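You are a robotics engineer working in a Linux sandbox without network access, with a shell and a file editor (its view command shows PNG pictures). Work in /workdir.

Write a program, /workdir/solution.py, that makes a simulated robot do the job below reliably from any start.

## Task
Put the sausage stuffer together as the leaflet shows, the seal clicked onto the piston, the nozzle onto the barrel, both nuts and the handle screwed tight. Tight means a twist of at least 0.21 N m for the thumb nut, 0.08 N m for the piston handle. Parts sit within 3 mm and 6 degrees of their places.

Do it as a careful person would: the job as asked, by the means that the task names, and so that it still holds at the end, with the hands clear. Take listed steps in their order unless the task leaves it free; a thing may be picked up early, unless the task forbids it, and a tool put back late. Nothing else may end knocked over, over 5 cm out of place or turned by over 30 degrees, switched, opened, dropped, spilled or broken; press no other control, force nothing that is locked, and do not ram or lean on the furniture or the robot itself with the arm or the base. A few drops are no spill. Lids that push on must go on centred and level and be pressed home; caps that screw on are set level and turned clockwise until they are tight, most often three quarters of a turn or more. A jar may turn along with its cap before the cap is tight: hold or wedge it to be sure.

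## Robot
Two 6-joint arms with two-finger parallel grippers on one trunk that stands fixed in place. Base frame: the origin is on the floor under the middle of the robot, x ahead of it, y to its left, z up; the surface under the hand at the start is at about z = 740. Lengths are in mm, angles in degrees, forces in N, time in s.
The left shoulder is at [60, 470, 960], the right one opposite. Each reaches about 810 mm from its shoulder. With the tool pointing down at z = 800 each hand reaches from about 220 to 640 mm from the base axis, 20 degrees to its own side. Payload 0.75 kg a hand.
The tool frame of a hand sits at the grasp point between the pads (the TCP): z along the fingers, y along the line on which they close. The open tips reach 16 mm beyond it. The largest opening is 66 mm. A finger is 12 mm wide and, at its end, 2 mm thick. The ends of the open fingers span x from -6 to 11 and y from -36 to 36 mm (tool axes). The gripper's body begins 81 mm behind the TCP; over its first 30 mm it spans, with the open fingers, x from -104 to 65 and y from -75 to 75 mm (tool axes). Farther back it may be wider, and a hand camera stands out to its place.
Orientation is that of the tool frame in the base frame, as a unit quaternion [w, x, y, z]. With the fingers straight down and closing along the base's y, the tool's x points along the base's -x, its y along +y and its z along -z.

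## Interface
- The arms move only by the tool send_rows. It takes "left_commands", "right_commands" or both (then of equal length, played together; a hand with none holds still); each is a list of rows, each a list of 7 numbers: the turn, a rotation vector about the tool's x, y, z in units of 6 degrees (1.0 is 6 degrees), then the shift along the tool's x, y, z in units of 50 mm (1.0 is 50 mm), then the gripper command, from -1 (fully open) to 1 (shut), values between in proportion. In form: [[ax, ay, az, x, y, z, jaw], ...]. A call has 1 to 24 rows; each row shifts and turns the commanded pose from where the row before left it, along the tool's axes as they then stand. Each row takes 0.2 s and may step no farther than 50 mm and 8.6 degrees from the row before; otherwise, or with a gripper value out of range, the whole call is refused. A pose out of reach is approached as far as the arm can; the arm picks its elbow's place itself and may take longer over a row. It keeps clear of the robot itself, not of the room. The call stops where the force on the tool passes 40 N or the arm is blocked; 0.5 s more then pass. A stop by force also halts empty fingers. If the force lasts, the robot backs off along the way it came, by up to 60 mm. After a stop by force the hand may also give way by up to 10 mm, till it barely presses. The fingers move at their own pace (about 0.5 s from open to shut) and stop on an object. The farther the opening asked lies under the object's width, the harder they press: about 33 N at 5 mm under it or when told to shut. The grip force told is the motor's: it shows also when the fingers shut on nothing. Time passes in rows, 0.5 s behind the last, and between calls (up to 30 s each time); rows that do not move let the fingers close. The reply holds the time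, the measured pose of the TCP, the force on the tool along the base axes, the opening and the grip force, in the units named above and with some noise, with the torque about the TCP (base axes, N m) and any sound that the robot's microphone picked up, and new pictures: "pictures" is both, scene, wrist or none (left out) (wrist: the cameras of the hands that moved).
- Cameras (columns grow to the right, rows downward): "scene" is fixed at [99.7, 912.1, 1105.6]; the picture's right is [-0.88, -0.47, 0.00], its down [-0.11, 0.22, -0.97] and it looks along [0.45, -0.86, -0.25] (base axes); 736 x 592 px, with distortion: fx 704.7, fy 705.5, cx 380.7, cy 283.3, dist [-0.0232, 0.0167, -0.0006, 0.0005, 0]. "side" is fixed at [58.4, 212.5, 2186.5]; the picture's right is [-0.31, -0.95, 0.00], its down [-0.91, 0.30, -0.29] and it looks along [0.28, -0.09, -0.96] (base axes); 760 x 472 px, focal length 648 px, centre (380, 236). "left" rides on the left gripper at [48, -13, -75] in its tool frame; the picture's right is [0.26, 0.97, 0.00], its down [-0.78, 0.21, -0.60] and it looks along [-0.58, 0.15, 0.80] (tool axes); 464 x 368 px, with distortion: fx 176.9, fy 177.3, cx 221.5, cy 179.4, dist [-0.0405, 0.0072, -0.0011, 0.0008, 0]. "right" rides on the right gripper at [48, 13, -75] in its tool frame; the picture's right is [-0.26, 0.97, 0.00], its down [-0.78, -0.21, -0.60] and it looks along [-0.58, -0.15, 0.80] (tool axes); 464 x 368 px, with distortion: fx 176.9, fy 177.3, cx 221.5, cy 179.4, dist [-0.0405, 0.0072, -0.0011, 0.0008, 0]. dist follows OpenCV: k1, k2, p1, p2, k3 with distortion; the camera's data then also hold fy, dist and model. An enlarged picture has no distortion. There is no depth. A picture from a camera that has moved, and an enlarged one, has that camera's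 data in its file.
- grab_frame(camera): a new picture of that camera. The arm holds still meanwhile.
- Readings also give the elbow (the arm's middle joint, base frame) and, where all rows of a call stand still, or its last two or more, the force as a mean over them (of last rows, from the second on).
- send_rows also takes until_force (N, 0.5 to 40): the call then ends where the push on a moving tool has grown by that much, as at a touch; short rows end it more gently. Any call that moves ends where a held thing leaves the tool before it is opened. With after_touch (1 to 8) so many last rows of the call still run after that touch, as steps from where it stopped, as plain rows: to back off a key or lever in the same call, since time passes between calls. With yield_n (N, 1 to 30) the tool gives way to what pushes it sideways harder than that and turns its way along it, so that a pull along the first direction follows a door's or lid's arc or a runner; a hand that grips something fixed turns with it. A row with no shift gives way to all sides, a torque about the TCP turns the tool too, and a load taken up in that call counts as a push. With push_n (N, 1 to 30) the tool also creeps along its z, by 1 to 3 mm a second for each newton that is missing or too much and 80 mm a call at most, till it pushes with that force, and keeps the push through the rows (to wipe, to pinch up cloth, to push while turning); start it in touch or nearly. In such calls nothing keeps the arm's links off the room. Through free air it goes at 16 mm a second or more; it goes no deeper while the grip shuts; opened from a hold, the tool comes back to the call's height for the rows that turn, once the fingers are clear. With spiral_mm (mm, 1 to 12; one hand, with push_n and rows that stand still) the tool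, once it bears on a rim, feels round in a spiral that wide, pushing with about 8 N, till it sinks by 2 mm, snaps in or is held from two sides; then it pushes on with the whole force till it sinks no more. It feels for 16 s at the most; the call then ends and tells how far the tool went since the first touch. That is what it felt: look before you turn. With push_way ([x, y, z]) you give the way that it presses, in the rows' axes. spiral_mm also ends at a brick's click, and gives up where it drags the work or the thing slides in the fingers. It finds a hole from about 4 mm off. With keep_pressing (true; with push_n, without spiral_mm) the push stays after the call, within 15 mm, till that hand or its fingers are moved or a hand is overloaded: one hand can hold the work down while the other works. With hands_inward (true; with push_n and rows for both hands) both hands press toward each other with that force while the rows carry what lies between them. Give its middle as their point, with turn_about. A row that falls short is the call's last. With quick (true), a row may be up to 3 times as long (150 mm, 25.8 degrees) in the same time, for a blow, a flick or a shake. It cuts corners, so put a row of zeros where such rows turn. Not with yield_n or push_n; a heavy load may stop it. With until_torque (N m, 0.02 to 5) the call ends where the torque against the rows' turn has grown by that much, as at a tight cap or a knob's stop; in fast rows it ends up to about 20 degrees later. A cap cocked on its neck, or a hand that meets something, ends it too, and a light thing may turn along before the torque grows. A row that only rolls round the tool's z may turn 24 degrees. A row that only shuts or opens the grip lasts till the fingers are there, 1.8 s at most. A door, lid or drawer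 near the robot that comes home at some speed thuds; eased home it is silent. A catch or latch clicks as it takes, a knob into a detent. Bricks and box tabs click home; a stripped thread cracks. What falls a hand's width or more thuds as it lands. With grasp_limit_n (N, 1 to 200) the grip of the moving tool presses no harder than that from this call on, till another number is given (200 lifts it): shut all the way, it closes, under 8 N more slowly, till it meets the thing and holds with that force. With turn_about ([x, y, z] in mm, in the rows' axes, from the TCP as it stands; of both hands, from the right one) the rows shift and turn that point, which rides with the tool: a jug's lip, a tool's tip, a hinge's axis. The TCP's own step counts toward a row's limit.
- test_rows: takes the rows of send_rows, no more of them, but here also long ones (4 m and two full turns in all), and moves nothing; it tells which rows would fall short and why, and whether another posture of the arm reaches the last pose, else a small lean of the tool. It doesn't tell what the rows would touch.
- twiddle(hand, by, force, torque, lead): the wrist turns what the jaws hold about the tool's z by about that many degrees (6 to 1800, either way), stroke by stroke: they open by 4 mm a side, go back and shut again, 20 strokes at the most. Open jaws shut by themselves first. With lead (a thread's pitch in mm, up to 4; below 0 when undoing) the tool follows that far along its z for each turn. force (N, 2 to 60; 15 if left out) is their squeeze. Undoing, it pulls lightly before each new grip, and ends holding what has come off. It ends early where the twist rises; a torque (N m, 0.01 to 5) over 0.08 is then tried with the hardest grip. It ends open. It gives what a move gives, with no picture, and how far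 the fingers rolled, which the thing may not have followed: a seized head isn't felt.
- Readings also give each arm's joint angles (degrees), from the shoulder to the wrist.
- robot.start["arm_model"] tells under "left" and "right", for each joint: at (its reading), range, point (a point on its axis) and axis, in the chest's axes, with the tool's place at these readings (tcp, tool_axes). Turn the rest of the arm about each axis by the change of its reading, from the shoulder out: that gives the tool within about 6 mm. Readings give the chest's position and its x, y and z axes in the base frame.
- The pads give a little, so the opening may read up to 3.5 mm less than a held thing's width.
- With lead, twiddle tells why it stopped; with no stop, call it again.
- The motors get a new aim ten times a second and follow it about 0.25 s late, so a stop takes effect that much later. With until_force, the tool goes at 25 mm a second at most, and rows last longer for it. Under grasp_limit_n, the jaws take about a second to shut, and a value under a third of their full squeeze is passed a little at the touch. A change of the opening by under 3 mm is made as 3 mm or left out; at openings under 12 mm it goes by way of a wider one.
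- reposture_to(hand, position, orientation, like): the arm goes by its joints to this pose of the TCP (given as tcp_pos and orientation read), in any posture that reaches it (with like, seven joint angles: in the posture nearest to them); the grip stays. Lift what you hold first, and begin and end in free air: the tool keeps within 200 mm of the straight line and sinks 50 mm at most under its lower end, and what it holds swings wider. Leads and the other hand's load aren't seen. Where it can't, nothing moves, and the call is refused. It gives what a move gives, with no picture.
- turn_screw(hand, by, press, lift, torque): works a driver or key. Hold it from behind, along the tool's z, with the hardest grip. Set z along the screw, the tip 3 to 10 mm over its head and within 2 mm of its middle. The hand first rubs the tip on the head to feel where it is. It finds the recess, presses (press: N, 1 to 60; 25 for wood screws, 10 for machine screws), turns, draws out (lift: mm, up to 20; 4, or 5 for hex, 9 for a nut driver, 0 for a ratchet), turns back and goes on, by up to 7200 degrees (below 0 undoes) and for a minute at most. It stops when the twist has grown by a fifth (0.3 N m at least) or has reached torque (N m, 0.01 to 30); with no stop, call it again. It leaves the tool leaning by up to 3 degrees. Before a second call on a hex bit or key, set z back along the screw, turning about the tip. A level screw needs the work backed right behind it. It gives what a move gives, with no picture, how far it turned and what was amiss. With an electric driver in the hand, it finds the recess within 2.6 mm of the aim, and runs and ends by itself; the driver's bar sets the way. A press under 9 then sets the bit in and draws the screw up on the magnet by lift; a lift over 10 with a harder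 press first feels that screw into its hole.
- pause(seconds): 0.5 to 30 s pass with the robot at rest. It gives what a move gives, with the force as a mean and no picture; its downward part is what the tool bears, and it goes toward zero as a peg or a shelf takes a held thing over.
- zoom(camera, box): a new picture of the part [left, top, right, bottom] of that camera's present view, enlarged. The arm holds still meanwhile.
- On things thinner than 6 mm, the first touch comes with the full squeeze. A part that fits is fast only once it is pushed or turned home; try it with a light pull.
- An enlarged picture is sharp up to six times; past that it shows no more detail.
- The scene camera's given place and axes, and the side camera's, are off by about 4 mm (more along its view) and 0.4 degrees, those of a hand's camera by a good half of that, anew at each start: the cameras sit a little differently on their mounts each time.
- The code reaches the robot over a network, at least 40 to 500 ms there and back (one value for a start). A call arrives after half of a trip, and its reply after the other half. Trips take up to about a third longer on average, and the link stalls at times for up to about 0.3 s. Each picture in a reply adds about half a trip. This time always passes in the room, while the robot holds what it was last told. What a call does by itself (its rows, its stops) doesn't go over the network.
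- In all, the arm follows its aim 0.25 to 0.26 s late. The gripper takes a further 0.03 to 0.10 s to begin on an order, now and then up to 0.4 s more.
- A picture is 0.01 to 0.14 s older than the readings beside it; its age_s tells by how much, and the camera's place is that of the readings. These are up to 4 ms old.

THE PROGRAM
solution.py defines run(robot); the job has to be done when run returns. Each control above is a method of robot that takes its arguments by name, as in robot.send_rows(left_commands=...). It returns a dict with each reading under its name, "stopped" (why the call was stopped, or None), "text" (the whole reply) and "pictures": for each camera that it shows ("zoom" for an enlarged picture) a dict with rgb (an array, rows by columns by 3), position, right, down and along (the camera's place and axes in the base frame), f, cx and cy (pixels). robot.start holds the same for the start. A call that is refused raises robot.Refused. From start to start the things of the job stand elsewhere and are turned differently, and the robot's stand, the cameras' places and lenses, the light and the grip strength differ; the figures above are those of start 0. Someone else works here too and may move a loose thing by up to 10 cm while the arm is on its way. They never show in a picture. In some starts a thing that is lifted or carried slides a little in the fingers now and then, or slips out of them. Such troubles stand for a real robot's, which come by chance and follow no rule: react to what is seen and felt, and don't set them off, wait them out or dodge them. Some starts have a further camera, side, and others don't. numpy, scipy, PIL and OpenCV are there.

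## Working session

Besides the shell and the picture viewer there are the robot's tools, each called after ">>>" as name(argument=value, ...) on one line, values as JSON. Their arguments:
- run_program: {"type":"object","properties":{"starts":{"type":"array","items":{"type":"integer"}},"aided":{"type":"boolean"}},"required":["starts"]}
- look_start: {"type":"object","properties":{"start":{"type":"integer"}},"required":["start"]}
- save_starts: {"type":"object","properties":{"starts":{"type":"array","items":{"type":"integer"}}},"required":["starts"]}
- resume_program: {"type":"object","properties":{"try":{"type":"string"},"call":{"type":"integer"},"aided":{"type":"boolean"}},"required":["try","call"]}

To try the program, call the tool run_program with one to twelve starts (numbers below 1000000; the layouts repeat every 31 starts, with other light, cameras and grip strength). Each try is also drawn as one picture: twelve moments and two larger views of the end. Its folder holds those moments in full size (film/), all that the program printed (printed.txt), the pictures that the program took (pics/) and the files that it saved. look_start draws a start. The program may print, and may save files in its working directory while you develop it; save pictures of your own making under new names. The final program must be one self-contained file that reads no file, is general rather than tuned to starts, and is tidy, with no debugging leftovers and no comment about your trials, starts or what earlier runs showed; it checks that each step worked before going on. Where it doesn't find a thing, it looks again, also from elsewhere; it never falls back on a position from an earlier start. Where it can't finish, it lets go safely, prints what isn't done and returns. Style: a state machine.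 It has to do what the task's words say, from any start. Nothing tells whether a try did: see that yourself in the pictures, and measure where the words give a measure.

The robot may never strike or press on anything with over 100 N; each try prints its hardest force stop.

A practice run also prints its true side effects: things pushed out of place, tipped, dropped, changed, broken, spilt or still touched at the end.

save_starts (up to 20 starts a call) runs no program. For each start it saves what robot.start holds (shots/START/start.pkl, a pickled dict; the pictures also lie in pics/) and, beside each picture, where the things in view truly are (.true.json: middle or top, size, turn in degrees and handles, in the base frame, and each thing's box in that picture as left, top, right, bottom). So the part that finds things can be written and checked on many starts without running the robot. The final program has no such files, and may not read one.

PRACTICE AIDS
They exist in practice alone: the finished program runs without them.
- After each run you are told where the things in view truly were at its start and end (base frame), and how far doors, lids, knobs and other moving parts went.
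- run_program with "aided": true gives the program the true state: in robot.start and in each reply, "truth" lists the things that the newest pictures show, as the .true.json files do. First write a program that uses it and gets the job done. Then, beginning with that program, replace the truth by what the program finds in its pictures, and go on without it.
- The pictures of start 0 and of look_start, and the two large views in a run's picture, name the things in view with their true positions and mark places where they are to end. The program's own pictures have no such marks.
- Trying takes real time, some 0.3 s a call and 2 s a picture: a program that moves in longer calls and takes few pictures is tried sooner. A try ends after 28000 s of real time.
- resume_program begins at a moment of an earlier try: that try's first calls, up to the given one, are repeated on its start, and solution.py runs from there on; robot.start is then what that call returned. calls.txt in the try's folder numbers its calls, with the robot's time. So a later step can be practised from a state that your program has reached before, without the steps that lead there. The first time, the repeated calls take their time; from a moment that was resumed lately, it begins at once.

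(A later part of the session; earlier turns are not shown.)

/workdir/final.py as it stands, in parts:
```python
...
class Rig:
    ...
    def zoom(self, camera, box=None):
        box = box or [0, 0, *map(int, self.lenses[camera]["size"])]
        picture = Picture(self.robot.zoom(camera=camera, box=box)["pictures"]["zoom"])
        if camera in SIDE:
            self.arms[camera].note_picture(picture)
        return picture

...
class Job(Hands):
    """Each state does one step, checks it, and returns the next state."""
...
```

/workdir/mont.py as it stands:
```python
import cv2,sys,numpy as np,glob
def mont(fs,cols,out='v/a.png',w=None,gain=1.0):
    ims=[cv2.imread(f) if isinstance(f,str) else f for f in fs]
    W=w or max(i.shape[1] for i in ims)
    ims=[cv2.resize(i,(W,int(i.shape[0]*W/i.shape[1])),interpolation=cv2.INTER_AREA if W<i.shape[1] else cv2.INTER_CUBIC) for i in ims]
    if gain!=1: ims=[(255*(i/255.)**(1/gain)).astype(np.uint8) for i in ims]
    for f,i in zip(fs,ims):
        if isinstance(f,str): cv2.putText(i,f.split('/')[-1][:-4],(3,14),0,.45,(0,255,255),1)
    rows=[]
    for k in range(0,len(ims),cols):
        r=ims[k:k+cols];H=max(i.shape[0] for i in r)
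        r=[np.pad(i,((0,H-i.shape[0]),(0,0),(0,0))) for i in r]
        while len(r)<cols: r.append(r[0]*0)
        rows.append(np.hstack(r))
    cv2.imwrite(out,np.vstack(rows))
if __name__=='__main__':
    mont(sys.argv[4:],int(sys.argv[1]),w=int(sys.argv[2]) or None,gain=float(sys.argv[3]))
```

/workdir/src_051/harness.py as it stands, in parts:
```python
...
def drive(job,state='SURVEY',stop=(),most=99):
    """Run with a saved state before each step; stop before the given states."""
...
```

```bash
cd /workdir && cat src/job.py
```

```text
from fitting import *

# ------------------------------------------------------- the state machine

STATE_OF = {"barrel": "BARREL", "nozzle": "NOZZLE", "seal": "SEAL", "piston": "PISTON", "bridge": "BRIDGE",
            NUTS[0]: "NUT", NUTS[1]: "NUT", "handle": "HANDLE"}
BESIDE = {"left": ("barrel", "nozzle", NUTS[0]), "right": ("piston", "bridge", "seal", "handle", NUTS[1])}
MIDDLE = region((440, 0), (130, 230))
WHOLE_TABLE = [region((420, y), (220, 170)) for y in (0, 300, -300, 520, -520)]
MOST_TROUBLES, MOST_DRAGS = 16, 9


class OutOfReach(NoWay):
    """A part can't be brought to its seat with the base where it is."""


class Job(Hands):
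    """Each state does one step, checks it, and returns the next state."""

    def __init__(self, robot):
        super().__init__(robot)
        self.done, self.troubles, self.drags, self.surveyed = set(), Counter(), 0, False
        self.states = {"SURVEY": self.survey, "BASE": self.site_base, "BARREL": self.fit_barrel,
                       "NOZZLE": self.fit_nozzle, "SEAL": self.fit_seal, "PISTON": self.fit_piston,
                       "BRIDGE": self.fit_bridge, "NUT": self.fit_screw, "HANDLE": self.fit_screw,
                       "CHECK": self.check, "RECOVER": self.recover, "GIVE UP": self.give_up}

    def run(self, state="SURVEY"):
        while state != "END":
            print(state)
            try:
                state = self.states[state]()
            except Exception as trouble:
                print("trouble:", trouble)
                state = self.after_trouble(state, trouble)
        print("not done: " + ", ".join(self.todo) if self.todo else "the stuffer is together")

    def after_trouble(self, state, trouble):
        self.troubles[state] += 1
        if state == "GIVE UP":
            return "END"
        self.world.dead_ends += getattr(trouble, "dead_ends", ())
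        if self.troubles[state] > 6 or sum(self.troubles.values()) > MOST_TROUBLES:
            return "GIVE UP"
        return "BASE" if isinstance(trouble, OutOfReach) and state != "BASE" and self.troubles[state] % 2 else "RECOVER"

    @property
    def todo(self):
        return [name for name in LOOSE_PARTS if name not in self.done]

    def next_step(self, finished=None):
        if finished:
            self.done.add(finished)
            self.world.dead_ends = []
        return STATE_OF[self.todo[0]] if self.todo else "CHECK"

    # Finding things

    def search(self, names, areas, any_way_up=False):
        """Look in the given areas first, then all over the table."""
        for area, views in [(area, 3) for area in areas] + [(area, 2) for area in WHOLE_TABLE]:
            if self.find(names, area, views, any_way_up):
                return
            any_way_up = True
        raise Trouble("not found: " + ", ".join(name for name in names if name not in self.world.parts))

    def calibrate(self, hand):
        """Learn an arm's errors from the base and from its own fingers."""
        points, earlier = ball(self.world.pose("base")[:3, 3] + 50 * UP, 110), []
        self.look(hand, [hand])
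        while len(earlier) < 4 and self.overview(points, None, earlier, [hand]) == hand:
            if self.look(hand, ["base"]):
                return
        self.world.forget("base")
        raise Trouble(f"the {hand} camera doesn't see the base")

    def survey(self):
        world = self.world
        for hand, arm in self.arms.items():
            self.withdraw(hand, max(TABLE + 300 - arm.pose[2, 3], 1), up=True)
        for hand in sorted(SIDE, key=lambda hand: -SIDE[hand] * self.arms[hand].pose[1, 3]):
            self.park(hand)
        if "base" not in world.parts:
            self.scan("scene", ["base"], MIDDLE, cover(MIDDLE, 110), False)
            self.search(["base"], [MIDDLE])
        for hand, side in SIDE.items():
            self.calibrate(hand)
            tray = hand + " tray"
            if not self.find([tray], region(world.pose("base")[:2, 3] + (-35, 340 * side), (100, 85)), 4):
                raise Trouble(f"the {tray} is not found")
            self.find(BESIDE[hand], region(world.pose(tray)[:2, 3] - (10, 45 * side), (190, 205)))
        self.search(LOOSE_PARTS, [region(world.pose("base")[:2, 3], (200, 220))])
        self.surveyed = True
        return "BASE"

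    # Placing the base

    def site_base(self):
        for hand, arm in self.arms.items():
            if arm.holding:
                self.put_away(hand)
        _, goal, drag = Siting(self.world).plan() if self.drags < MOST_DRAGS else (None, None, None)
        if drag is None:
            return self.next_step()
        self.drags += 1
        for name in drag.blockers[:1]:
            swept = self.world
            for k, T in enumerate([*drag.move.way[::3], drag.move.way[-1], goal]):
                swept = swept.imagine(f"{k} base", T)
            spots = Planner(swept).spots(name)
            moves = Planner(self.world.imagine("base", goal)).moves(name, 3, Planner(self.world), spots)
            if not moves:
                raise NoWay(f"the {name} can't be moved out of the base's way")
            self.relay(name, moves[0])
        if not drag.blockers:
            self.drag(drag)
        return "BASE"

    # Fitting the parts

    def bring(self, name):
        """Fetch a part, by way of other places if need be, and hold it before its seat."""
        for hand, arm in self.arms.items():
            if arm.holding and (arm.holding != name or self.troubles[STATE_OF[name]] % 2 == 0):
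                self.put_away(hand)
        for _ in range(8):
            try:
                insertion = self.carry_on(name) if self.holder(name) else self.fetch(name)
            except OutOfReach:
                raise
            except NoWay as trouble:
                print("planning again:", trouble)
                self.world.dead_ends += trouble.dead_ends
                continue
            if insertion:
                return insertion
        raise Trouble(f"the {name} could not be fetched")

    def fetch(self, name):
        """Make the first move with a part. If it sits part way in its seat, it is only taken hold of."""
        world, moves = self.world, Planner(self.world).moves(name)
        if not moves:
            move = name == "barrel" and rank(world.pose(name)) == 1 and Planner(world).swivel()
            if not move:
                raise OutOfReach(f"the {name} can't be brought to its place")
            return self.swivel(move)
        if len(moves) > 1:
            return self.relay(name, moves[0])
        if not is_within(world, name, JOINTS[kind_of(name)].entry):
            return self.take(name, moves[0])
        self.take(name, moves[0], 0)
        return Insertion(self, moves[0].hand, nearest_seat(world, name))

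    def carry_on(self, name):
        """Carry a held part to its seat, or put it down if the hand can't take it there."""
        world, hand, joint, planner = self.world, self.holder(name), JOINTS[kind_of(name)], Planner(self.world)
        ways = planner.ways_in(name)
        wound = -SIDE[hand] * world.postures(hand, ways[:, -1] @ inv(world.locals[name]))[:, 5]
        way = planner.onward(hand, ways, joint.mating, np.nan_to_num(wound + 160) / 25 * (kind_of(name) in SCREWS))
        if way is None:
            world.dead_ends += [(hand, T) for T in ways[:1, -1] @ inv(world.locals[name])]
        if way is None or (kind_of(name) in SCREWS and tilt_of(world.locals[name]) < 155):
            return self.put_away(hand)
        insertion = Insertion(self, hand, inv(world.pose(joint.target)) @ way[-1])
        insertion.arrive()
        return insertion

    def is_seated(self, name):
        """See whether a part sits in its place."""
        world, joint = self.world, JOINTS[kind_of(name)]
        world.loosen(name, (1.5, 1.5, 2, 1, 1, 2))
        needed = np.maximum(joint.precision, (0.7, 0.7, 0.8, 1, 1, 1))
        seen = self.measure(name, joint.target, np.eye(4), needed, free=self.free_hands())
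        return seen and is_within(world, name, 2.5)

    def leave(self, insertion, distance=50.0):
        """Let go of a fitted part and check it."""
        world, name = self.world, insertion.name
        self.let_go(insertion.hand, insertion.joint.target)
        self.withdraw(insertion.hand, distance)
        world.put(name, insertion.seat, EXACT, insertion.joint.target)
        world.loosen("base", 0.5 * np.array(NUDGED))
        if not (self.is_seated(name) or self.is_seated(name)):
            world.attach(name, None)
            raise Trouble(f"the {name} is not in its seat")
        return self.next_step(name)

    def fit_barrel(self):
        insertion = self.bring("barrel")
        insertion.enter(insertion.joint.entry)
        insertion.sink(3)
        return self.leave(insertion)

    def fit_nozzle(self):
        insertion = self.bring("nozzle")
        insertion.enter(insertion.joint.entry)
        snaps = self.snaps
        for down in (0.2, 0.5):
            for force in (5, 10, 13, 16, 19, 22, 25):
                if self.snaps == snaps and insertion.height > -4:
                    insertion.push(0, force, down * force)
            insertion.arm.push(insertion.arm.pose)
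            if self.snaps > snaps:
                return self.leave(insertion)
            self.world.loosen("base", NUDGED)
            self.check_load(insertion.hand)
            insertion.measure(0, (0.7, 0.7, 0.7, 99, 1, 1))
        insertion.arm.push(insertion.tool(insertion.joint.entry + 10))
        raise Trouble("the nozzle does not click on")

    def fit_seal(self):
        world = self.world
        if not is_mounted(world, "seal"):
            insertion = self.bring("seal")
            insertion.line_up(insertion.joint.entry)
            insertion.arm.glide(insertion.tool(22), 10)
            self.check_load(insertion.hand)
            insertion.line_up(3, (0.4, 0.4, 0.5, 0.7, 0.7, 99))
            insertion.push(0)
            self.let_go(insertion.hand, "piston", 8)
            insertion.arm.glide(shift(z=15) @ insertion.arm.pose)
            self.withdraw(insertion.hand)
        for _ in range(3):
            if self.press_seal():
                return self.next_step("seal")
        raise Trouble("the seal does not click on")

    def see_seal(self):
        """Check that the seal lies round the piston's head. Returns its height there."""
        world = self.world
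        world.loosen("piston", (1.5, 1.5, 0.1, 0.1, 0.1, 2))
        world.put("seal", shift(z=FLANGE + 1.5) @ rz(yaw_of(world.locals["seal"])), (1.5, 1.5, 4, 4, 4, 1), "piston")
        near = ball(apply(world.pose("piston"), (0, 0, HUB_TOP)), 50)
        seen = self.measure("seal", "piston", np.eye(4), (0.4, 0.4, 0.3, 0.7, 0.7, 99), near, self.free_hands())
        if not seen or np.linalg.norm(world.locals["seal"][:2, 3]) > 4:
            world.forget("seal")
            raise Trouble("the seal is not on the piston")
        return world.locals["seal"][2, 3]

    def press_seal(self):
        """Press the seal down with both fingertips. Returns whether it clicked home."""
        world, snaps = self.world, self.snaps
        self.see_seal()
        move = Planner(world).take("seal", [g._replace(cost=RANDOM.uniform(0, 1)) for g in SEAL_PRESSES])
        if move is None:
            raise NoWay("there is no room to press the seal")
        arm = self.arms[move.hand]

        def tool(height):
            seal = shift(z=FLANGE + height - PRESS_GAP) @ rz(yaw_of(world.locals["seal"]))
            return world.pose("piston") @ seal @ move.grasp.pose

        self.park(OTHER[move.hand])
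        self.go(move.hand, tool(22) @ shift(z=-BACK_OFF), move.grasp.opening)
        self.look(move.hand, ["piston", "seal"], ball(apply(world.pose("piston"), (0, 0, 40)), 60))
        arm.glide(tool(20))
        self.look(move.hand, ["piston", "seal"], ball(apply(world.pose("piston"), (0, 0, HUB_TOP)), 45))
        arm.settle(tool(14), 1, loose=UP)
        arm.push(tool(6))
        arm.settle(tool(5), 0.8, loose=UP, tries=3)
        for force in (0, 6, 12, 17, 22, 26):
            if self.snaps == snaps:
                arm.push(tool(0), -force * UP)
        arm.push(tool(22))
        self.withdraw(move.hand)
        return self.see_seal() < FLANGE + (1.5 if self.snaps > snaps else 0.4)

    def fit_piston(self):
        insertion = self.bring("piston")
        insertion.enter(insertion.joint.entry)
        insertion.sink(5)
        return self.leave(insertion)

    def fit_bridge(self):
        insertion = self.bring("bridge")
        seat = insertion.seat
        rod = apply(self.world.relative("piston", "base")[0], (0, 0, ROD_TOP))
        insertion.seat = shift(rod[0], rod[1]) @ seat
        insertion.line_up(insertion.joint.entry)
        insertion.enter(rod[2] - POST_SHOULDER)
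        insertion.seat = seat
        insertion.enter(STUD_TOP - POST_SHOULDER, (0.35, 0.35, 1, 0.5, 0.5, 0.25))
        insertion.sink(3)
        return self.leave(insertion, 70)

    def fit_screw(self):
        world, name = self.world, self.todo[0]
        screw = SCREWS[kind_of(name)]
        if not self.holder(name) and is_within(world, name, JOINTS[kind_of(name)].entry + 2):
            world.attach(name, JOINTS[kind_of(name)].target)
            move = Planner(world).take(name, GRASPS[kind_of(name)], back_off=HOVER)
            if move is None:
                raise OutOfReach(f"the {name} can't be reached on its stud")
            self.park(OTHER[move.hand])
            self.go(move.hand, world.pose(name) @ move.grasp.pose @ shift(z=-26), screw.opening)
            screwing = Screwing(self, move.hand, name)
        else:
            insertion = self.bring(name)
            insertion.start_thread()
            self.let_go(insertion.hand, insertion.joint.target)
            insertion.arm.jaws(screw.opening)
            screwing = Screwing(self, insertion.hand, name)
            screwing.advance(0)
        world.screwing = screwing.hand
        screwing.run_down()
        screwing.tighten()
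        world.screwing = None
        if not is_within(world, name, 2.5):
            raise Trouble(f"the {name} is tight, but not in its place")
        return self.next_step(name)

    def check(self):
        """Look the finished stuffer over, and take the hands away."""
        for name in ("nozzle", "bridge", *NUTS, "handle"):
            if not (self.is_seated(name) or self.is_seated(name)):
                self.done.discard(name)
                raise Trouble(f"the {name} is not in its place any more")
        for hand in SIDE:
            self.park(hand)
        return "END"

    # Troubles

    def clear_hands(self):
        """Open the empty hands, and take both away from the work."""
        for arm in self.arms.values():
            arm.push(arm.pose)
            if not arm.holding and arm.width < 1:
                arm.jaws(arm.opening + 10)
        self.world.screwing = None
        for hand, arm in self.arms.items():
            if Room(self.world, hand).clearance(arm.q, arm.opening, arm.load) < 15:
                self.withdraw(hand, up=bool(arm.holding))
        for hand in sorted(SIDE, key=lambda hand: -SIDE[hand] * self.arms[hand].pose[1, 3]):
            self.park(hand)
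            if self.arms[hand].is_free:
                self.arms[hand].jaws(WIDEST)

    def review(self, name):
        """Look whether a part is where the model has it, and forget it if it is not."""
        world, earlier = self.world, []
        points = ball(apply(world.pose(name), MESH[kind_of(name)].middle), MESH[kind_of(name)].radius + 20)
        for camera in [*self.free_hands(), "scene", None, None]:
            if camera is None:
                camera = self.overview(points, None, earlier)
            elif self.visible(camera, points).mean() < 0.6:
                continue
            fit = self.look(camera, [name], slack=(2, 2, 2, 2, 2, 20) if world.parents[name] else SHOVED).get(name)
            if fit and fit.score > SURE:
                return
        world.forget(name)

    def find_in_seat(self, name):
        """Look whether a part that was lost near its seat has come to lie in it or over it."""
        world, joint = self.world, JOINTS.get(kind_of(name))
        if joint is None or joint.target not in world.parts:
            return False
        (out, beside, _), last = misfit(world, name), world.locals[name]
        if beside < 25 and -30 < out < joint.entry + 60:
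            low, high = (-9, 3) if name == "seal" else (0, np.clip(out, 4, joint.entry))
            world.put(name, frame((low + high) / 2 * joint.out) @ nearest_seat(world, name),
                      np.r_[1 + (high - low) / 3 * joint.out, 1.5, 1.5, 1.5], joint.target)
            self.review(name)
        if name not in world.parts:
            world.locals[name] = last
        return name in world.parts

    def start_afresh(self, name):
        """Give up what the model says about a part that keeps making trouble."""
        if self.holder(name):
            self.put_away(self.holder(name))
            self.clear_hands()
        self.world.forget(name)

    def recover(self):
        """Clear the hands, see where everything is, and go on with the first step that is not done."""
        world = self.world
        self.clear_hands()
        if not self.surveyed:
            return "SURVEY"
        for name in ("base", *self.todo):
            if name in self.todo[:1] and self.troubles[STATE_OF[name]] % 3 == 2:
                self.start_afresh(name)
            elif name in world.parts and not self.holder(name):
                self.review(name)
            if name not in world.parts and world.parents[name] is None and not self.find_in_seat(name):
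                self.search([name], [region(world.locals[name][:3, 3], (140, 140))], name != "base")
        return self.next_step() if self.done else "BASE"

    def give_up(self):
        self.clear_hands()
        for hand, arm in self.arms.items():
            if arm.holding:
                self.put_away(hand)
                self.park(hand)
        return "END"


def run(robot):
    Job(robot).run()
```

```bash
cd /workdir && ls runs/052_start1003/pics | grep png | tr '\n' ' ' | cut -c1-2200; sed -n 236,248p runs/052_start1003/calls.txt; cat m.sh
```

```text
000_left.png 000_right.png 000_scene.png 000_side.png 006_zoom.png 007_zoom.png 008_zoom.png 012_zoom.png 016_zoom.png 017_zoom.png 018_zoom.png 022_zoom.png 023_zoom.png 024_zoom.png 026_zoom.png 027_zoom.png 031_zoom.png 034_zoom.png 035_zoom.png 038_zoom.png 039_zoom.png 040_zoom.png 041_zoom.png 042_zoom.png 043_zoom.png 044_zoom.png 048_zoom.png 049_zoom.png 055_zoom.png 057_zoom.png 060_zoom.png 077_zoom.png 079_zoom.png 085_zoom.png 087_zoom.png 089_zoom.png 100_zoom.png 102_zoom.png 107_zoom.png 109_zoom.png 112_zoom.png 118_zoom.png 122_zoom.png 123_zoom.png 125_zoom.png 127_zoom.png 128_zoom.png 130_zoom.png 140_zoom.png 143_zoom.png 147_zoom.png 148_zoom.png 152_zoom.png 154_zoom.png 156_zoom.png 165_zoom.png 167_zoom.png 168_zoom.png 170_zoom.png 173_zoom.png 175_zoom.png 177_zoom.png 178_zoom.png 179_zoom.png 186_zoom.png 196_zoom.png 197_zoom.png 202_zoom.png 204_zoom.png 212_zoom.png 225_zoom.png 230_zoom.png 233_zoom.png 236_zoom.png 238_zoom.png 240_zoom.png 242_zoom.png 250_zoom.png 252_zoom.png 253_zoom.png 255_zoom.png 269_zoom.png 270_zoom.png 281_zoom.png 282_zoom.png 284_zoom.png 288_zoom.png 289_zoom.png 291_zoom.png 294_zoom.png 296_zoom.png 297_zoom.png 298_zoom.png 301_zoom.png 302_zoom.png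 303_zoom.png 304_zoom.png 305_zoom.png 311_zoom.png 312_zoom.png 313_zoom.png 314_zoom.png 315_zoom.png 316_zoom.png 317_zoom.png 319_zoom.png 323_zoom.png 326_zoom.png 328_zoom.png 339_zoom.png 340_zoom.png 343_zoom.png 345_zoom.png 350_zoom.png 357_zoom.png 359_zoom.png 360_zoom.png 362_zoom.png 364_zoom.png 365_zoom.png 367_zoom.png 371_zoom.png 374_zoom.png 378_zoom.png 379_zoom.png 381_zoom.png 383_zoom.png 385_zoom.png 392_zoom.png 396_zoom.png 397_zoom.png 399_zoom.png 401_zoom.png 404_zoom.png 406_zoom.png 409_zoom.png 411_zoom.png 412_zoom.png 415_zoom.png 417_zoom.png 418_zoom.png 420_zoom.png 421_zoom.png 424_zoom.png 427_zoom.png 431_zoom.png 432_zoom.png 435_zoom.png 437_zoom.png 439_zoom.png 450_zoom.png 453_zoom.png 454_zoom.png 456_zoom.png 458_zoom.png 459_zoom.png 462_zoom.png 464_zoom.png 465_zoom.png 477_zoom.png 487_zoom.png 498_zoom.png 508_zoom.png 518_zoom.png 527_zoom.png 536_zoom.png 545_zoom.png 558_zoom.png 561_zoom.png 5
236 372.1 s send_rows
237 377.7 s send_rows
238 383.1 s send_rows
239 384.3 s send_rows
240 385.6 s send_rows
241 386.7 s send_rows
242 391.9 s send_rows
243 392.7 s send_rows
244 392.9 s zoom
245 393.4 s zoom
246 397.7 s send_rows
247 397.9 s zoom
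248 403.7 s send_rows
#!/bin/bash
# m.sh rundir cols width pic...
d=$1; c=$2; w=$3; shift 3; fs=""
for n in "$@"; do fs="$fs $(printf "%s/ov/%03d.jpg" $d $n)"; done
python3 /workdir/mont.py $c $w 1 $fs
```

```bash
cd /workdir && cat src/arm.py
```

```text
from drag import *

# ------------------------------------------------------------- arm control

JOINT_GRAIN = np.array([0.03, 0.04, 0.05, 0.1, 0.08, 0.15])
STIFFNESS = np.array([84.0, 260.0, 185.0, 56.0, 80.0, 20.0])
HOME = {hand: tool_frame((310, 420 * side, 1070), 180 - 12 * side) for hand, side in SIDE.items()}


class Trouble(Exception):
    """A step did not go as planned. `dead_ends` are the hands and poses that had best not be tried again."""

    def __init__(self, why, *dead_ends):
        super().__init__(why)
        self.dead_ends = dead_ends


class NoWay(Trouble):
    """A move is out of reach or not clear."""


class Dropped(Trouble):
    """What a hand held has left it."""


def friction(q):
    """How far each aim has to lead its joint before it slides; the shoulder's grows with the reach."""
    reach = 306 * math.sin(math.radians(q[1] + 11)) + 300 * math.sin(math.radians(q[1] + q[2]))
    return np.array([0.3, 0.16 + 0.00105 * reach, 0.36, 0.1, 0.12, 0.22])


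def read_pose(reply, hand):
    w, x, y, z = reply[hand + "_orientation"]
    return frame(reply[hand + "_tcp_pos"], Rotation.from_quat([x, y, z, w]).as_matrix())


class Arm:
    """One arm. Each joint sticks until its aim leads it by `sag`, give or take its friction (degrees)."""

    def __init__(self, rig, hand):
        self.rig, self.world, self.hand = rig, rig.world, hand
        start = rig.robot.start
        self.aim = read_pose(start, hand)
        self.camera_offset = start["pictures"][hand]["position"] - (self.aim @ CAMERA_MOUNT[hand])[:3, 3]
        self.sag = np.zeros(6)
        self.note(start)
        self.width, self.holding, self.held_width = WIDEST, None, 0.0

    def note(self, reply):
        hand = self.hand
        angles = np.delete(reply[hand + "_joint angles"], 2)
        exact = inverse(hand, read_pose(reply, hand), angles)
        self.q = angles if exact is None or abs(exact - angles).max() > 1 else exact
        self.force = np.array(reply.get(hand + "_mean force", reply[hand + "_contact_force"]))
        self.torque = np.array(reply[hand + "_ft_torque"])
        self.opening = self.world.openings[hand] = reply[hand + "_opening"]
        self.world.move_joints(hand, self.q)

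    def note_picture(self, picture):
        q = inverse(self.hand, frame(-self.camera_offset) @ picture.stated @ inv(CAMERA_MOUNT[self.hand]), self.q)
        if q is not None:
            self.world.move_joints(self.hand, q)

    @property
    def pose(self):
        return self.world.tool(self.hand, self.q)

    @property
    def load(self):
        return self.world.group(self.hand)

    @property
    def is_free(self):
        return not self.holding and self.world.screwing != self.hand

    @property
    def lag(self):
        aimed = inverse(self.hand, self.aim, self.q)
        return self.sag if aimed is None else wrap(aimed - self.q)

    def lead(self, q, force, torque=(0, 0, 0)):
        """How far the aims have to lead the joints for the tool to exert a force (N) and a torque (N m)."""
        J = jacobian(self.hand, q)
        return np.degrees(np.degrees(J[:3].T) @ force / 1000 + J[3:].T @ torque) / STIFFNESS

    def lose_aim(self):
        self.aim = forward(self.hand, self.q + self.sag - self.lead(self.q, self.force, self.torque))

    def rows(self, aims):
        """Rows that lead the aim through the given poses, none of them too long."""
        rows = []
        for goal in aims:
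            start, (distance, angle) = self.aim, gap(self.aim, goal)
            rolling = distance < 0.01 and start[:3, 2] @ goal[:3, 2] > 1 - 1e-9
            count = int(max(distance / 48, angle / (23.9 if rolling else 8.3))) + 1
            for k in range(count):
                aim = blend(start, goal, (k + 1) / count)
                step = np.round(untwist(inv(self.aim) @ aim), 5)
                step[:5] *= not rolling
                rows.append([*(step[3:] / 6), *(step[:3] / 50), 1 - 2 * self.width / WIDEST])
                self.aim = self.aim @ twist(step)
        return [[float(x) for x in row] for row in rows]

    def play(self, aims, **options):
        """Send the aim through poses (as the motors read them). Returns whether all were played."""
        rows = self.rows(aims)
        for k in range(0, len(rows), 24):
            reply = self.rig.call("send_rows", **{self.hand + "_commands": rows[k:k + 24]}, **options)
            halted = reply["stopped"] or "out of reach" in reply["text"]
            if "pose is now the measured one" in reply["text"]:
                self.aim = read_pose(reply, self.hand)
            elif halted or "push_n" in options:
                self.lose_aim()
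            if self.holding and ("left the tool" in str(reply["stopped"]) or self.opening < self.held_width / 2 - 1):
                name, self.holding = self.holding, None
                self.world.forget(name)
                raise Dropped(f"the {name} slipped out of the {self.hand} hand")
            if halted:
                return False
        return True

    def follow(self, path, forces=None, rest=1, **options):
        """Lead the joints along a path, each aimed beyond its friction in the way that it has to go.
        `forces` are what the tool is to exert at each of its points."""
        before, reached, pulled, aims = self.q, self.q, np.zeros(6), []
        travel = abs(np.array(path) - before).max(0)
        for k, q in enumerate(path):
            moving = abs(q - reached) > JOINT_GRAIN
            pulled = np.where(moving, np.sign(q - reached), pulled)
            reached = np.where(moving, q, reached)
            lead = self.sag + pulled * friction(q) + (0 if forces is None else self.lead(q, forces[k]))
            aims.append(forward(self.hand, reached + lead))
        done = self.play(aims + aims[-1:] * rest, **options)
        if done and forces is None:
            error = self.lag - self.sag
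            moved = (travel > 0.8) | ((self.q - before) * pulled > 0.05)
            sliding = (pulled != 0) & (moved | (error * pulled > friction(q)))
            error -= np.where(sliding, pulled * friction(q), np.clip(error, -friction(q), friction(q)))
            self.sag += (0.9 if travel.max() > 4 else 0.5) * error
        return done

    def solve(self, T, near=None):
        q = self.world.solve(self.hand, T, self.q if near is None else near)
        if q is None or (q < JOINT_LOW).any() or (q > JOINT_HIGH).any():
            raise NoWay(f"the {self.hand} arm can't reach", (self.hand, T))
        return q

    def line(self, goal, step):
        """The joint path that takes the fingers straight to a pose."""
        start, path = self.pose, [self.q]
        distance, angle = gap(start, goal)
        count = int(max(distance / step, angle / min(7, step / 2.5))) + 1
        for k in range(count):
            path.append(self.solve(blend(start, goal, (k + 1) / count), path[-1]))
        return path[1:]

    def claim(self, path):
        """Have the other arm, if it is free, get out of the way of a path. Returns the path."""
        room, other = Room(self.world, self.hand, things=False), self.rig.arms[OTHER[self.hand]]
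        if other.is_free and min(room.clearance(q, self.opening, self.load) for q in path) < 3:
            other.make_way()
        return path

    def glide(self, goal, step=12, **options):
        path = self.claim(self.line(goal, step))
        if len(path) > 1:
            path.insert(-1, 0.25 * path[-2] + 0.75 * path[-1])
        return self.follow(path, **options)

    def settle(self, goal, tolerance=0.6, point=(0, 0, 0), loose=(0, 0, 0), tries=7):
        """Bring a point of the hand to its place within the tolerance (mm); twice that along `loose`."""
        for k in range(tries):
            error = apply(goal, point) - apply(self.pose, point)
            axes = rz(bearing(goal[:3, 3] - shoulder(self.hand)))[:3, :3]
            judged = (error - 0.6 * (error @ loose) * np.array(loose)) @ axes
            if gap(self.pose, goal)[1] > 0.5 + 0.4 * tolerance:
                self.glide(goal)
            elif np.linalg.norm(judged) > tolerance * (1 + 0.6 * k / tries):
                self.glide(frame(axes @ np.where(abs(judged) > tolerance / 2, error @ axes, 0)) @ self.pose)
            else:
                break

    def push(self, goal, force=(0, 0, 0), step=4):
        """Go straight towards a pose that lies in touch with something, and press on by a force there."""
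        path = self.claim(self.line(goal, step))
        ramp = np.linspace(0, 1, int(np.linalg.norm(force) / 2.5) + 2)[1:]
        forces = [np.zeros(3)] * (len(path) - 1) + [share * np.array(force) for share in ramp]
        return self.follow(path + path[-1:] * (len(ramp) - 1), forces, 2)

    def travel(self, goal, opening=None):
        """Go to a pose of the fingers by a way that is clear."""
        room, near = Room(self.world, self.hand), self.world.postures(self.hand, goal)
        self.width = self.width if opening is None else opening
        q = self.solve(goal, None if np.isnan(near).any() else near)
        for _ in range(3):
            path = route(room, self.q, q, max(self.width, self.opening), self.load)
            if path is None:
                break
            path = [self.q] + path
            if self.follow([0.6 * path[0] + 0.4 * path[1], *path[1:-1], 0.3 * path[-2] + 0.7 * path[-1], path[-1]]):
                return
            if self.rig.reply["stopped"]:
                raise Trouble(f"the {self.hand} arm was stopped on its way: {self.rig.reply['stopped']}")
        raise NoWay(f"no clear way for the {self.hand} arm", (self.hand, goal))

    @property
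    def is_parked(self):
        return gap(self.pose, HOME[self.hand])[0] < 60

    def make_way(self):
        """Try to park. Returns whether the arm has moved there."""
        if self.is_parked or self.world.screwing == self.hand:
            return False
        try:
            self.travel(HOME[self.hand])
        except NoWay:
            return False
        return True

    def jaws(self, width, **options):
        self.width = float(np.clip(width, 0, WIDEST))
        self.play([self.aim], **options)

    def grip(self, force):
        self.jaws(0, grasp_limit_n=force)
        self.jaws(0)

    def roll(self, angle, step=23.0, **options):
        """Turn the last joint alone: clockwise, seen from behind the fingers."""
        count = int(abs(angle) / step) + 1
        return self.play([self.aim @ rz(angle * (k + 1) / count) for k in range(count)], **options)
```

```bash
cd /workdir && cat src/hands.py
```

```text
from find import *

# ---------------------------------------------------- taking and letting go

HARDEST = 200
# The pull on a post that moves the base, across and along the line of the posts, and the lift that eases it (N).
DRAG_FORCES, DRAG_LIFT = np.array([9.0, 15.0, 1.0]), 6.0


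class Hands(Finder):
    """Taking, carrying and putting down."""

    def holder(self, name):
        return next((hand for hand, arm in self.arms.items() if arm.holding == name), None)

    def free_hands(self):
        return [hand for hand, arm in self.arms.items() if arm.is_free]

    def go_near(self, hand, goals, opening=None):
        """Travel to the first of some poses that is in reach and clear, or else to the last."""
        arm, room = self.arms[hand], Room(self.world, hand, other_arm=False)
        for T in goals[:-1]:
            q = self.world.postures(hand, T)
            if strain(q) < 12 and room.clearance(q, opening or arm.opening, arm.load, T=T) > 6:
                return self.go(hand, T, opening)
        return self.go(hand, goals[-1], opening)

    def withdraw(self, hand, distance=50.0, up=False):
        """Move straight out of a tight place by the clearest way: along the fingers if need be, or upwards."""
        arm, room, options = self.arms[hand], Room(self.world, hand), []
        back, inward = -arm.pose[:3, 2], heading(bearing(shoulder(hand) - arm.pose[:3, 3]))
        ways = [UP, UP + back, back] if up else [back, UP + back, UP]
        for k, way in enumerate([*ways, UP + 0.4 * inward, UP + inward]):
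            try:
                path = arm.line(frame(distance * unit(way)) @ arm.pose, 10)
            except NoWay:
                continue
            options.append((k - sum(min(room.clearance(q, arm.opening, arm.load), 3) for q in path), k, path))
        if not options or not arm.follow(arm.claim(min(options)[2])):
            raise Trouble(f"the {hand} hand can't draw back")

    def reach_for(self, name, move):
        """Close the fingers on a part, with looks at it on the way."""
        world, hand, grasp, arm = self.world, move.hand, move.grasp, self.arms[move.hand]

        def tool(back):
            return world.pose(name) @ grasp.pose @ shift(z=-back)

        def watch(slack):
            if not self.look(hand, [name], slack=slack):
                raise Trouble(f"the {name} is not where it was")

        if OTHER[hand] in self.free_hands():
            self.park(OTHER[hand])
        self.go_near(hand, [tool(110), tool(80), tool(BACK_OFF)], grasp.opening)
        watch(SHOVED)
        if not Planner(world).take(name, [grasp], [hand]):
            raise NoWay(f"the {name} can't be taken as planned")
        self.go(hand, tool(BACK_OFF))
        watch(SHOVED)
        arm.glide(tool(28))
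        arm.settle(tool(28), 1.5)
        watch(None)
        arm.glide(tool(0), 7)
        arm.settle(tool(0), 0.8)
        arm.grip(HARDEST)
        if abs(arm.opening - grasp.width + 1) > 4 or arm.opening < grasp.width / 2:
            arm.jaws(grasp.opening)
            raise Trouble(f"the fingers did not close on the {name}", (hand, tool(0)))

    def take(self, name, move, lift=40):
        """Pick a part up."""
        world, hand, arm = self.world, move.hand, self.arms[move.hand]
        self.reach_for(name, move)
        held = world.relative(name, hand)[0]
        world.put(name, shift(y=-(held @ move.grasp.pose)[1, 3]) @ held, EXACT, hand)
        world.loosen(name, (1.2, 0.8, 1.2, 3, 3, 3), world.pivot(name))
        arm.holding, arm.held_width = name, arm.opening
        if lift:
            self.withdraw(hand, lift, up=True)
        self.check_load(hand)

    def check_load(self, hand):
        """See how the held part sits in the fingers now."""
        world, name = self.world, self.arms[hand].holding
        world.loosen(name, CREPT, world.pivot(name))
        if not self.look(hand, [name], slack=SLID):
            world.loosen(name, SLID, world.pivot(name))
            if not self.measure(name, hand, np.eye(4), (1.5, 1.5, 1.5, 9, 9, 9), free=self.free_hands(), slack=SLID):
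                raise Trouble(f"the {name} can't be seen in the hand")

    def let_go(self, hand, parent, widest=22.0):
        """Open the fingers as far as there is room for; the part now rests on `parent`."""
        arm = self.arms[hand]
        name, arm.holding = arm.holding, None
        self.world.attach(name, parent)
        room = Room(self.world, hand, table_weight=0)
        widths = [min(arm.opening + more, WIDEST) for more in (8, 12, 17, 22) if more <= widest]
        arm.jaws(max(widths, key=lambda width: room.clearance(arm.q, width) + 0.05 * width))

    def put_down(self, hand, spot):
        """Set the held part down at a pose on the table or a tray."""
        world, arm, name = self.world, self.arms[hand], self.arms[hand].holding

        def tool(rise):
            return shift(z=rise) @ spot @ inv(world.relative(name, hand)[0])

        self.go(hand, tool(30))
        self.check_load(hand)
        arm.glide(tool(6))
        arm.settle(tool(5), 1.5)
        arm.push(tool(-2), -2 * UP)
        arm.push(arm.pose)
        self.let_go(hand, None)
        self.withdraw(hand)
        world.put(name, spot, EXACT)
        world.loosen(name, (3, 3, 0.3, 0.5, 0.5, 5), world.pivot(name))
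        if not self.look(hand, [name], slack=SHOVED):
            raise Trouble(f"the {name} did not stay where it was put")

    def put_away(self, hand):
        """Set the held part down at any free place, if it can be, at one that it can be fitted from."""
        name, planner = self.arms[hand].holding, Planner(self.world)
        spots = planner.spots(name, any_way_up=True)
        extra = np.minimum(planner.prospects(name, spots)[0], 10) + 5 * np.array([rank(T) for T in spots])
        extra += np.linalg.norm(spots[:, :3, 3] - self.arms[hand].pose[:3, 3], axis=1) / 200
        way = planner.onward(hand, np.stack([shift(z=30) @ spots, spots], 1), extra=extra)
        if way is None:
            raise NoWay(f"there is no place to put the {name} down")
        self.put_down(hand, way[-1])

    def relay(self, name, move):
        self.take(name, move)
        self.put_down(move.hand, move.way[-1])

    def swivel(self, move):
        """Slide the lying barrel round by its outlet."""
        world, arm = self.world, self.arms[move.hand]
        planned = world.pose("barrel")
        self.take("barrel", move, 0)
        held = inv(planned) @ arm.pose
        for T in move.way:
            arm.glide(shift(z=6) @ T @ held)
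        arm.push(move.way[-1] @ held)
        self.let_go(move.hand, None)
        self.withdraw(move.hand)
        world.loosen("barrel", (4, 4, 2, 3, 3, 4), world.pivot("barrel"))
        if not self.look(move.hand, ["barrel"], slack=SHOVED):
            raise Trouble("the barrel did not stay where it was slid to")

    def drag(self, drag):
        """Draw the base along by one of its posts."""
        world, hand, arm = self.world, drag.move.hand, self.arms[drag.move.hand]
        planned, post = world.pose("base"), shift(y=drag.post)
        self.reach_for("base", drag.move)
        start, held = world.pose("base"), inv(world.pose("base")) @ arm.pose
        way = start @ inv(planned) @ drag.move.way
        course, path, pulls = (way[-1] @ post - start @ post)[:3, 3], [], []
        for a, b in zip([start, *way], way):
            path += [arm.solve(blend(a, b, s) @ held, path[-1] if path else None) for s in (0.5, 1)]
            pulls += [b[:3, :3] @ (DRAG_FORCES * unit(DRAG_FORCES * (course @ b[:3, :3]))) + DRAG_LIFT * UP] * 2
        arm.follow(path[:1] * 3 + path, [share * pulls[0] for share in (0.3, 0.6, 0.9)] + pulls)
        arm.push(arm.pose)
        reached = arm.pose @ inv(held)
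        middle = apply(reached, post[:3, 3])
        world.put("base", shift(middle[0], middle[1], TABLE) @ rz(yaw_of(reached)) @ inv(post), EXACT)
        world.loosen("base", (3, 3, 0.2, 0.2, 0.2, 3 + len(way)), post)
        arm.jaws(drag.move.grasp.opening)
        self.look("scene", ["base"])
        self.withdraw(hand, 65)
        if not self.measure("base", hand, np.eye(4), (1.5, 1.5, 1.5, 1, 1, 0.7), free=[hand]):
            raise Trouble("the base is not where it was drawn to")
```

```bash
cd /workdir && cp solution.py final_052.py && cat > solution.py <<'E'
def run(robot):
    s=robot.start
    print(s['text'][:1500])
    for c in ('scene','right','side'):
        try: robot.grab_frame(camera=c)
        except Exception as e: print(e)
    robot.zoom(camera='scene',box=[330,100,630,340])
E
```

```text
(no output)
```

>>> resume_program(try="052_start1003", call=242)

```text
start 1003: the program ran to its end; ended at 393 s after 4 calls; force stops 1, the hardest at 48 N; side effects: none; picture: runs/053_start1003/film.png
truly, at the start (base frame, mm): stuffer base middle [391.0, 51.0, 826.0], turned 139.0 degrees; stuffer barrel middle [453.0, 466.0, 799.0], turned -87.0 degrees; stuffer piston middle [474.0, -361.0, 836.0], turned -87.0 degrees; guide bridge middle [375.0, -270.0, 751.0], turned 86.0 degrees; sausage nozzle middle [339.0, 326.0, 764.0], turned -87.0 degrees; piston seal middle [467.0, -241.0, 750.0], turned -87.0 degrees; thumb nut middle [270.0, 406.0, 754.0], turned 91.0 degrees; thumb nut middle [302.0, -346.0, 754.0], turned 26.0 degrees; piston handle middle [243.0, -308.0, 759.0], turned -90.0 degrees; parts tray middle [386.0, -306.0, 745.0], turned -87.0 degrees; oregano shaker middle [645.0, -201.0, 786.0], turned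 -90.0 degrees; fennel shaker middle [645.0, -277.0, 786.0], turned -90.0 degrees; parmesan shaker middle [645.0, -353.0, 786.0], turned -90.0 degrees; parts tray middle [645.0, -315.0, 745.0], turned -90.0 degrees; parts tray middle [393.0, 403.0, 752.0], turned -87.0 degrees; checked napkin middle [711.0, 1.0, 764.0], its own corners [[616.0, -13.0, 741.0], [667.0, 84.0, 740.0], [750.0, 71.0, 741.0], [738.0, -130.0, 743.0]], 24% lying open
truly, at the end (base frame, mm): stuffer base middle [352.0, -29.0, 826.0], turned 133.0 degrees; stuffer barrel middle [364.0, -18.0, 814.0], turned 133.0 degrees; stuffer piston middle [497.0, -366.0, 836.0], turned -56.0 degrees; guide bridge middle [375.0, -270.0, 751.0], turned 86.0 degrees; sausage nozzle middle [429.0, 43.0, 780.0], turned 133.0 degrees; piston seal middle [498.0, -366.0, 759.0], turned 127.0 degrees; thumb nut middle [270.0, 406.0, 754.0], turned 91.0 degrees; thumb nut middle [302.0, -346.0, 754.0], turned 26.0 degrees; piston handle middle [243.0, -308.0, 759.0], turned -90.0 degrees; parts tray middle [393.0, 403.0, 752.0], turned -87.0 degrees; parts tray middle [386.0, -306.0, 745.0], turned -87.0 degrees; chili shaker middle [645.0, -429.0, 786.0], turned -90.0 degrees; parmesan shaker middle [645.0, -353.0, 786.0], turned -90.0 degrees; leaflet middle [690.0, 407.0, 873.0], turned -95.0 degrees
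clock: 391.9
left_tcp_pos: [308.0, 429.6, 1067.5]
left_orientation: [0.016, 0.092, 0.996, 0.002]
left_contact_force: [-0.9, -0.6, -1.2]
left_ft_torque: [-0.02, -0.01, 0.02]
left_opening: 65.9
left_gripper_force: 0.0
left_joint angles: [9.5, -21.5, 0.0, 110.4, -0.4, 89.4, -1.1]
left_elbow: [6.1, 479.0, 1261.0]
right_tcp_pos: [313.8, -412.2, 1078.5]
right_orientation: [-0.022, -0.061, 0.997, 0.04]
right_contact_force: [2.2, 0.5, 1.3]
right_ft_torque: [-0.01, 0.03, 0.03]
right_opening: 64.1
right_gripper_force: 0.0
right_joint angles: [9.1, -17.3, 0.0, 104.8, 4.8, 94.7, 2.4]
right_elbow: [28.0, -474.9, 1263.9]
right joints allow a turn about the tool's z of: [170.0, -170.0]
chest position: [-0.0, 0.1, 960.2]
chest axes: [[1.0, 0.0, 0.0], [0.0, 1.0, 0.0], [0.0, 0.0, 1.0]]
stops so far: 2, the hardest at 48 N
```

```bash
cd /workdir && cat > solution.py <<'E'
import sys; sys.path.insert(0,'/workdir/src')
from harness import *
def run(robot):
    job=Job(robot); drive(job,stop=('PISTON',),most=5)
E
cat src/fitting.py
```

```text
from hands import *

# ------------------------------------------------------ fitting and screwing

Screw = namedtuple("Screw", "landmark caught grip period rise opening squeeze press snug tight")
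# The part that it is seen against, the height at which its thread has caught, the TCP's height over the thread's
# mouth, the turn between two grips, how far the fingers rise to turn back, their opening, their squeeze and push (N),
# the growth in twist that ends a stroke, and the twist to read when tight, the wrist's friction included (N m).
SCREWS = {"nut": Screw("base", 6, 22, 60, 0, 44, 15, 0, 0.15, 0.45),
          "handle": Screw("bridge", 3.5, 24, 180, 26, 46, HARDEST, 10, 0.1, 0.24)}
PITCH, WRIST_RANGE = 1.25, 158.0


def nearest_seat(world, name):
    T = world.relative(name, JOINTS[kind_of(name)].target)[0]
    return min(JOINTS[kind_of(name)].seats, key=lambda seat: np.linalg.norm(untwist(inv(seat) @ T)))


def misfit(world, name):
    """How far a part is out of its nearest seat and beside it (mm), and how much askew (degrees)."""
    joint, seat = JOINTS[kind_of(name)], nearest_seat(world, name)
    T = world.relative(name, joint.target)[0]
    off, askew = (T - seat)[:3, 3], untwist(inv(seat) @ T)[3:][np.array(joint.precision[3:]) < 90]
    return off @ joint.out, np.linalg.norm(cross(off, joint.out)), np.linalg.norm(askew)


def is_within(world, name, distance):
    """Whether a part is in line with its seat, and no farther out of it than that."""
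    out, beside, askew = misfit(world, name)
    return -6 < out < distance and beside < 6 and askew < 7


class Insertion:
    """A held part on its way into a seat. Heights are distances out of the seat."""

    def __init__(self, hands, hand, seat):
        self.hands, self.world, self.hand, self.arm, self.seat = hands, hands.world, hand, hands.arms[hand], seat
        self.name = self.arm.holding
        self.joint = JOINTS[kind_of(self.name)]
        self.facing = yaw_of(self.world.pose(self.joint.target))

    def place(self, height):
        """Where the part is to be. How the piston is found to be turned doesn't matter for what goes onto it."""
        T = self.world.pose(self.joint.target)
        if self.joint.target == "piston":
            T = T @ rz(self.facing - yaw_of(T))
        return T @ frame(height * self.joint.out) @ self.seat

    def tool(self, height, spin=0.0):
        return self.place(height) @ rz(spin) @ inv(self.world.relative(self.name, self.hand)[0])

    @property
    def height(self):
        return (self.world.relative(self.name, self.joint.target)[0] - self.seat)[:3, 3] @ self.joint.out

    @property
    def inward(self):
        return -self.world.pose(self.joint.target)[:3, :3] @ self.joint.out

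    def arrive(self):
        """Carry the part to just outside its seat, and make sure on the way that the target is still there."""
        hands, hover = self.hands, self.joint.entry + HOVER
        hands.go_near(self.hand, [shift(z=rise) @ self.tool(hover) for rise in (110, 70, 35, 0)])
        hands.check_load(self.hand)
        if not hands.measure(self.joint.target, self.hand, np.eye(4), (4, 4, 4, 9, 9, 99), free=hands.free_hands()):
            raise Trouble(f"the {self.joint.target} is not where it was")
        hands.go(self.hand, self.tool(hover))
        hands.check_load(self.hand)

    def measure(self, height, precision):
        """See how the part stands to its target. If it isn't seen where it is thought to be, it may have slid."""
        near = ball(self.place(height)[:3, 3], self.joint.span)
        for play in (0.4 * np.array(CREPT), SLID):
            self.world.loosen(self.name, play, self.world.pivot(self.name))
            if self.hands.measure(self.name, self.joint.target, np.eye(4), precision, near, self.hands.free_hands()):
                return
        raise Trouble(f"the {self.name} and the {self.joint.target} can't be seen together")

    def line_up(self, gate, precision=None):
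        """Bring the part, by sight, exactly before the place where it meets its target."""
        for gap_left in (10, 5):
            self.arm.glide(self.tool(gate + gap_left))
            self.measure(gate, precision or self.joint.precision)
        self.arm.settle(self.tool(gate + 3), 0.6, self.world.relative(self.name, self.hand)[0][:3, 3], self.inward)

    def push(self, height, force=0.0, down=0.0):
        return self.arm.push(self.tool(height), force * self.inward - down * UP, step=5)

    def enter(self, gate, precision=None):
        """Line the part up and slip it past the place where it may hang."""
        for attempt in range(4):
            self.line_up(gate, precision)
            self.push(gate - 6, 2)
            if self.height > gate - 3:
                self.push(gate - 6, 6)
            if self.height > gate - 3 and attempt:
                way = self.arm.pose[:3, :3].T @ self.inward
                self.arm.play([self.arm.aim], push_n=6, spiral_mm=3, push_way=[float(x) for x in way])
            if self.height <= gate - 3:
                self.hands.check_load(self.hand)
                if self.height <= gate - 2:
                    return
            self.arm.push(self.tool(gate + 6))
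            self.hands.check_load(self.hand)
        raise Trouble(f"the {self.name} won't go onto the {self.joint.target}")

    def sink(self, force):
        """Lower the part onto its seat, and see that it is there."""
        for harder in (1, 2.5):
            self.push(-1, harder * force)
            self.hands.check_load(self.hand)
            if self.height < 2.5:
                self.arm.push(self.arm.pose)
                return
        self.arm.push(self.tool(self.joint.entry + 6))
        raise Trouble(f"the {self.name} stops short of its seat")

    def start_thread(self):
        """Set a threaded part on its stud and give it the first turn, about the stud's axis."""
        caught = SCREWS[kind_of(self.name)].caught
        self.line_up(self.joint.entry)
        self.push(caught, 3)
        angle, path = 0, [self.arm.q]
        while angle < 280 and -SIDE[self.hand] * path[-1][5] < WRIST_RANGE - 14:
            angle += 7
            try:
                path.append(self.arm.solve(self.tool(caught, -angle), path[-1]))
            except NoWay:
                break
        self.arm.follow(self.arm.claim(path), [3 * self.inward] * len(path))
        self.arm.push(self.arm.pose)


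class Screwing:
    """Turns a nut or the handle that sits on its stud down until it is tight."""

    def __init__(self, hands, hand, name):
        self.hands, self.world, self.hand, self.arm, self.name = hands, hands.world, hand, hands.arms[hand], name
        self.joint, self.screw = JOINTS[kind_of(name)], SCREWS[kind_of(name)]
        self.seat = nearest_seat(self.world, name)[:3, 3]

    @property
    def height(self):
        return self.world.locals[self.name][2, 3] - self.seat[2]

    @property
    def wound(self):
        """The wrist's angle, growing clockwise."""
        return -SIDE[self.hand] * self.arm.q[5]

    def upright(self, rise=0.0):
        """The tool as it is turned now, but squarely over the part."""
        T = self.world.pose(self.name)
        return frame(T[:3, 3] + (self.screw.grip + rise) * UP, swing(self.arm.pose[:3, 2], -UP) @ self.arm.pose[:3, :3])

    def advance(self, angle):
        """Take in that the part has been turned on by an angle."""
        height = max(self.height - angle * PITCH / 360, -0.5)
        T = frame(self.seat + height * UP) @ rz(yaw_of(self.world.locals[self.name]) - angle)
        self.world.put(self.name, T, (0.6, 0.6, 0.8, 1.2, 1.2, 6), self.joint.target)

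    def look(self):
        near = ball(self.world.pose(self.name)[:3, 3], 1.3 * self.joint.span)
        if not self.hands.measure(self.name, self.screw.landmark, np.eye(4), (0.8, 0.8, 0.7, 9, 9, 3), near,
                                  self.hands.free_hands()):
            raise Trouble(f"the {self.name} is not on its stud")

    def regrip(self, start, force):
        """Turn the open hand back to about the wrist's angle `start` and grip the part squarely."""
        arm, screw = self.arm, self.screw
        if screw.rise:
            arm.glide(self.upright(screw.rise))
        square = yaw_of(self.upright()) - yaw_of(self.world.pose(self.name) @ GRASPS[kind_of(self.name)][0].pose)
        arm.roll(start - self.wound + (square - start + self.wound) % screw.period)
        self.look()
        square = yaw_of(self.upright()) - yaw_of(self.world.pose(self.name) @ GRASPS[kind_of(self.name)][0].pose)
        goal = self.upright() @ rz((square + screw.period / 2) % screw.period - screw.period / 2)
        arm.glide(goal)
        arm.settle(goal, 1.0, loose=UP)
        arm.grip(force)
        if abs(arm.opening - GRASPS[kind_of(self.name)][0].width) > 5:
            arm.jaws(screw.opening)
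            raise Trouble(f"the fingers did not close on the {self.name}")

    def stroke(self, turning, press):
        """Press, turn by the given function, and let go. Returns what the function does."""
        arm, before = self.arm, self.wound
        if press:
            arm.push(arm.pose, -press * UP)
        result = turning()
        angle = self.wound - before
        arm.push(arm.pose)
        arm.jaws(self.screw.opening)
        self.advance(angle)
        return result

    def run_down(self):
        """Turn the part lightly until it bears on its seat."""
        jams, low = 0, 0
        for _ in range(int(3600 / max(self.screw.period, 250 - 70 * bool(self.screw.rise))) + 4):
            self.regrip(-WRIST_RANGE, self.screw.squeeze)
            press = max(self.screw.press * (self.height < 2), 3 * (self.height > self.screw.caught))
            low += self.height < 0.3
            free = self.stroke(lambda: self.arm.roll(WRIST_RANGE - self.wound, until_torque=self.screw.snug), press)
            jams += not free
            if (not free and self.height < 1.5) or low > 3:
                return
            if jams > 4:
                break
        raise Trouble(f"the {self.name} does not run down its thread")

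    def wrench(self):
        """Turn in small steps until the twist that is read says tight."""
        twists = [0.0]
        while len(twists) < 25 and min(twists[-2:]) < self.screw.tight:
            self.arm.roll(2.5 if twists[-1] > 0.6 * self.screw.tight else 6)
            twists.append(self.arm.torque[2])
        return min(twists[-2:]) >= self.screw.tight

    def tighten(self):
        for _ in range(3):
            self.regrip(-120, HARDEST)
            if self.stroke(self.wrench, 2 * self.screw.press):
                self.hands.withdraw(self.hand)
                self.look()
                return
        raise Trouble(f"the {self.name} does not get tight")
```

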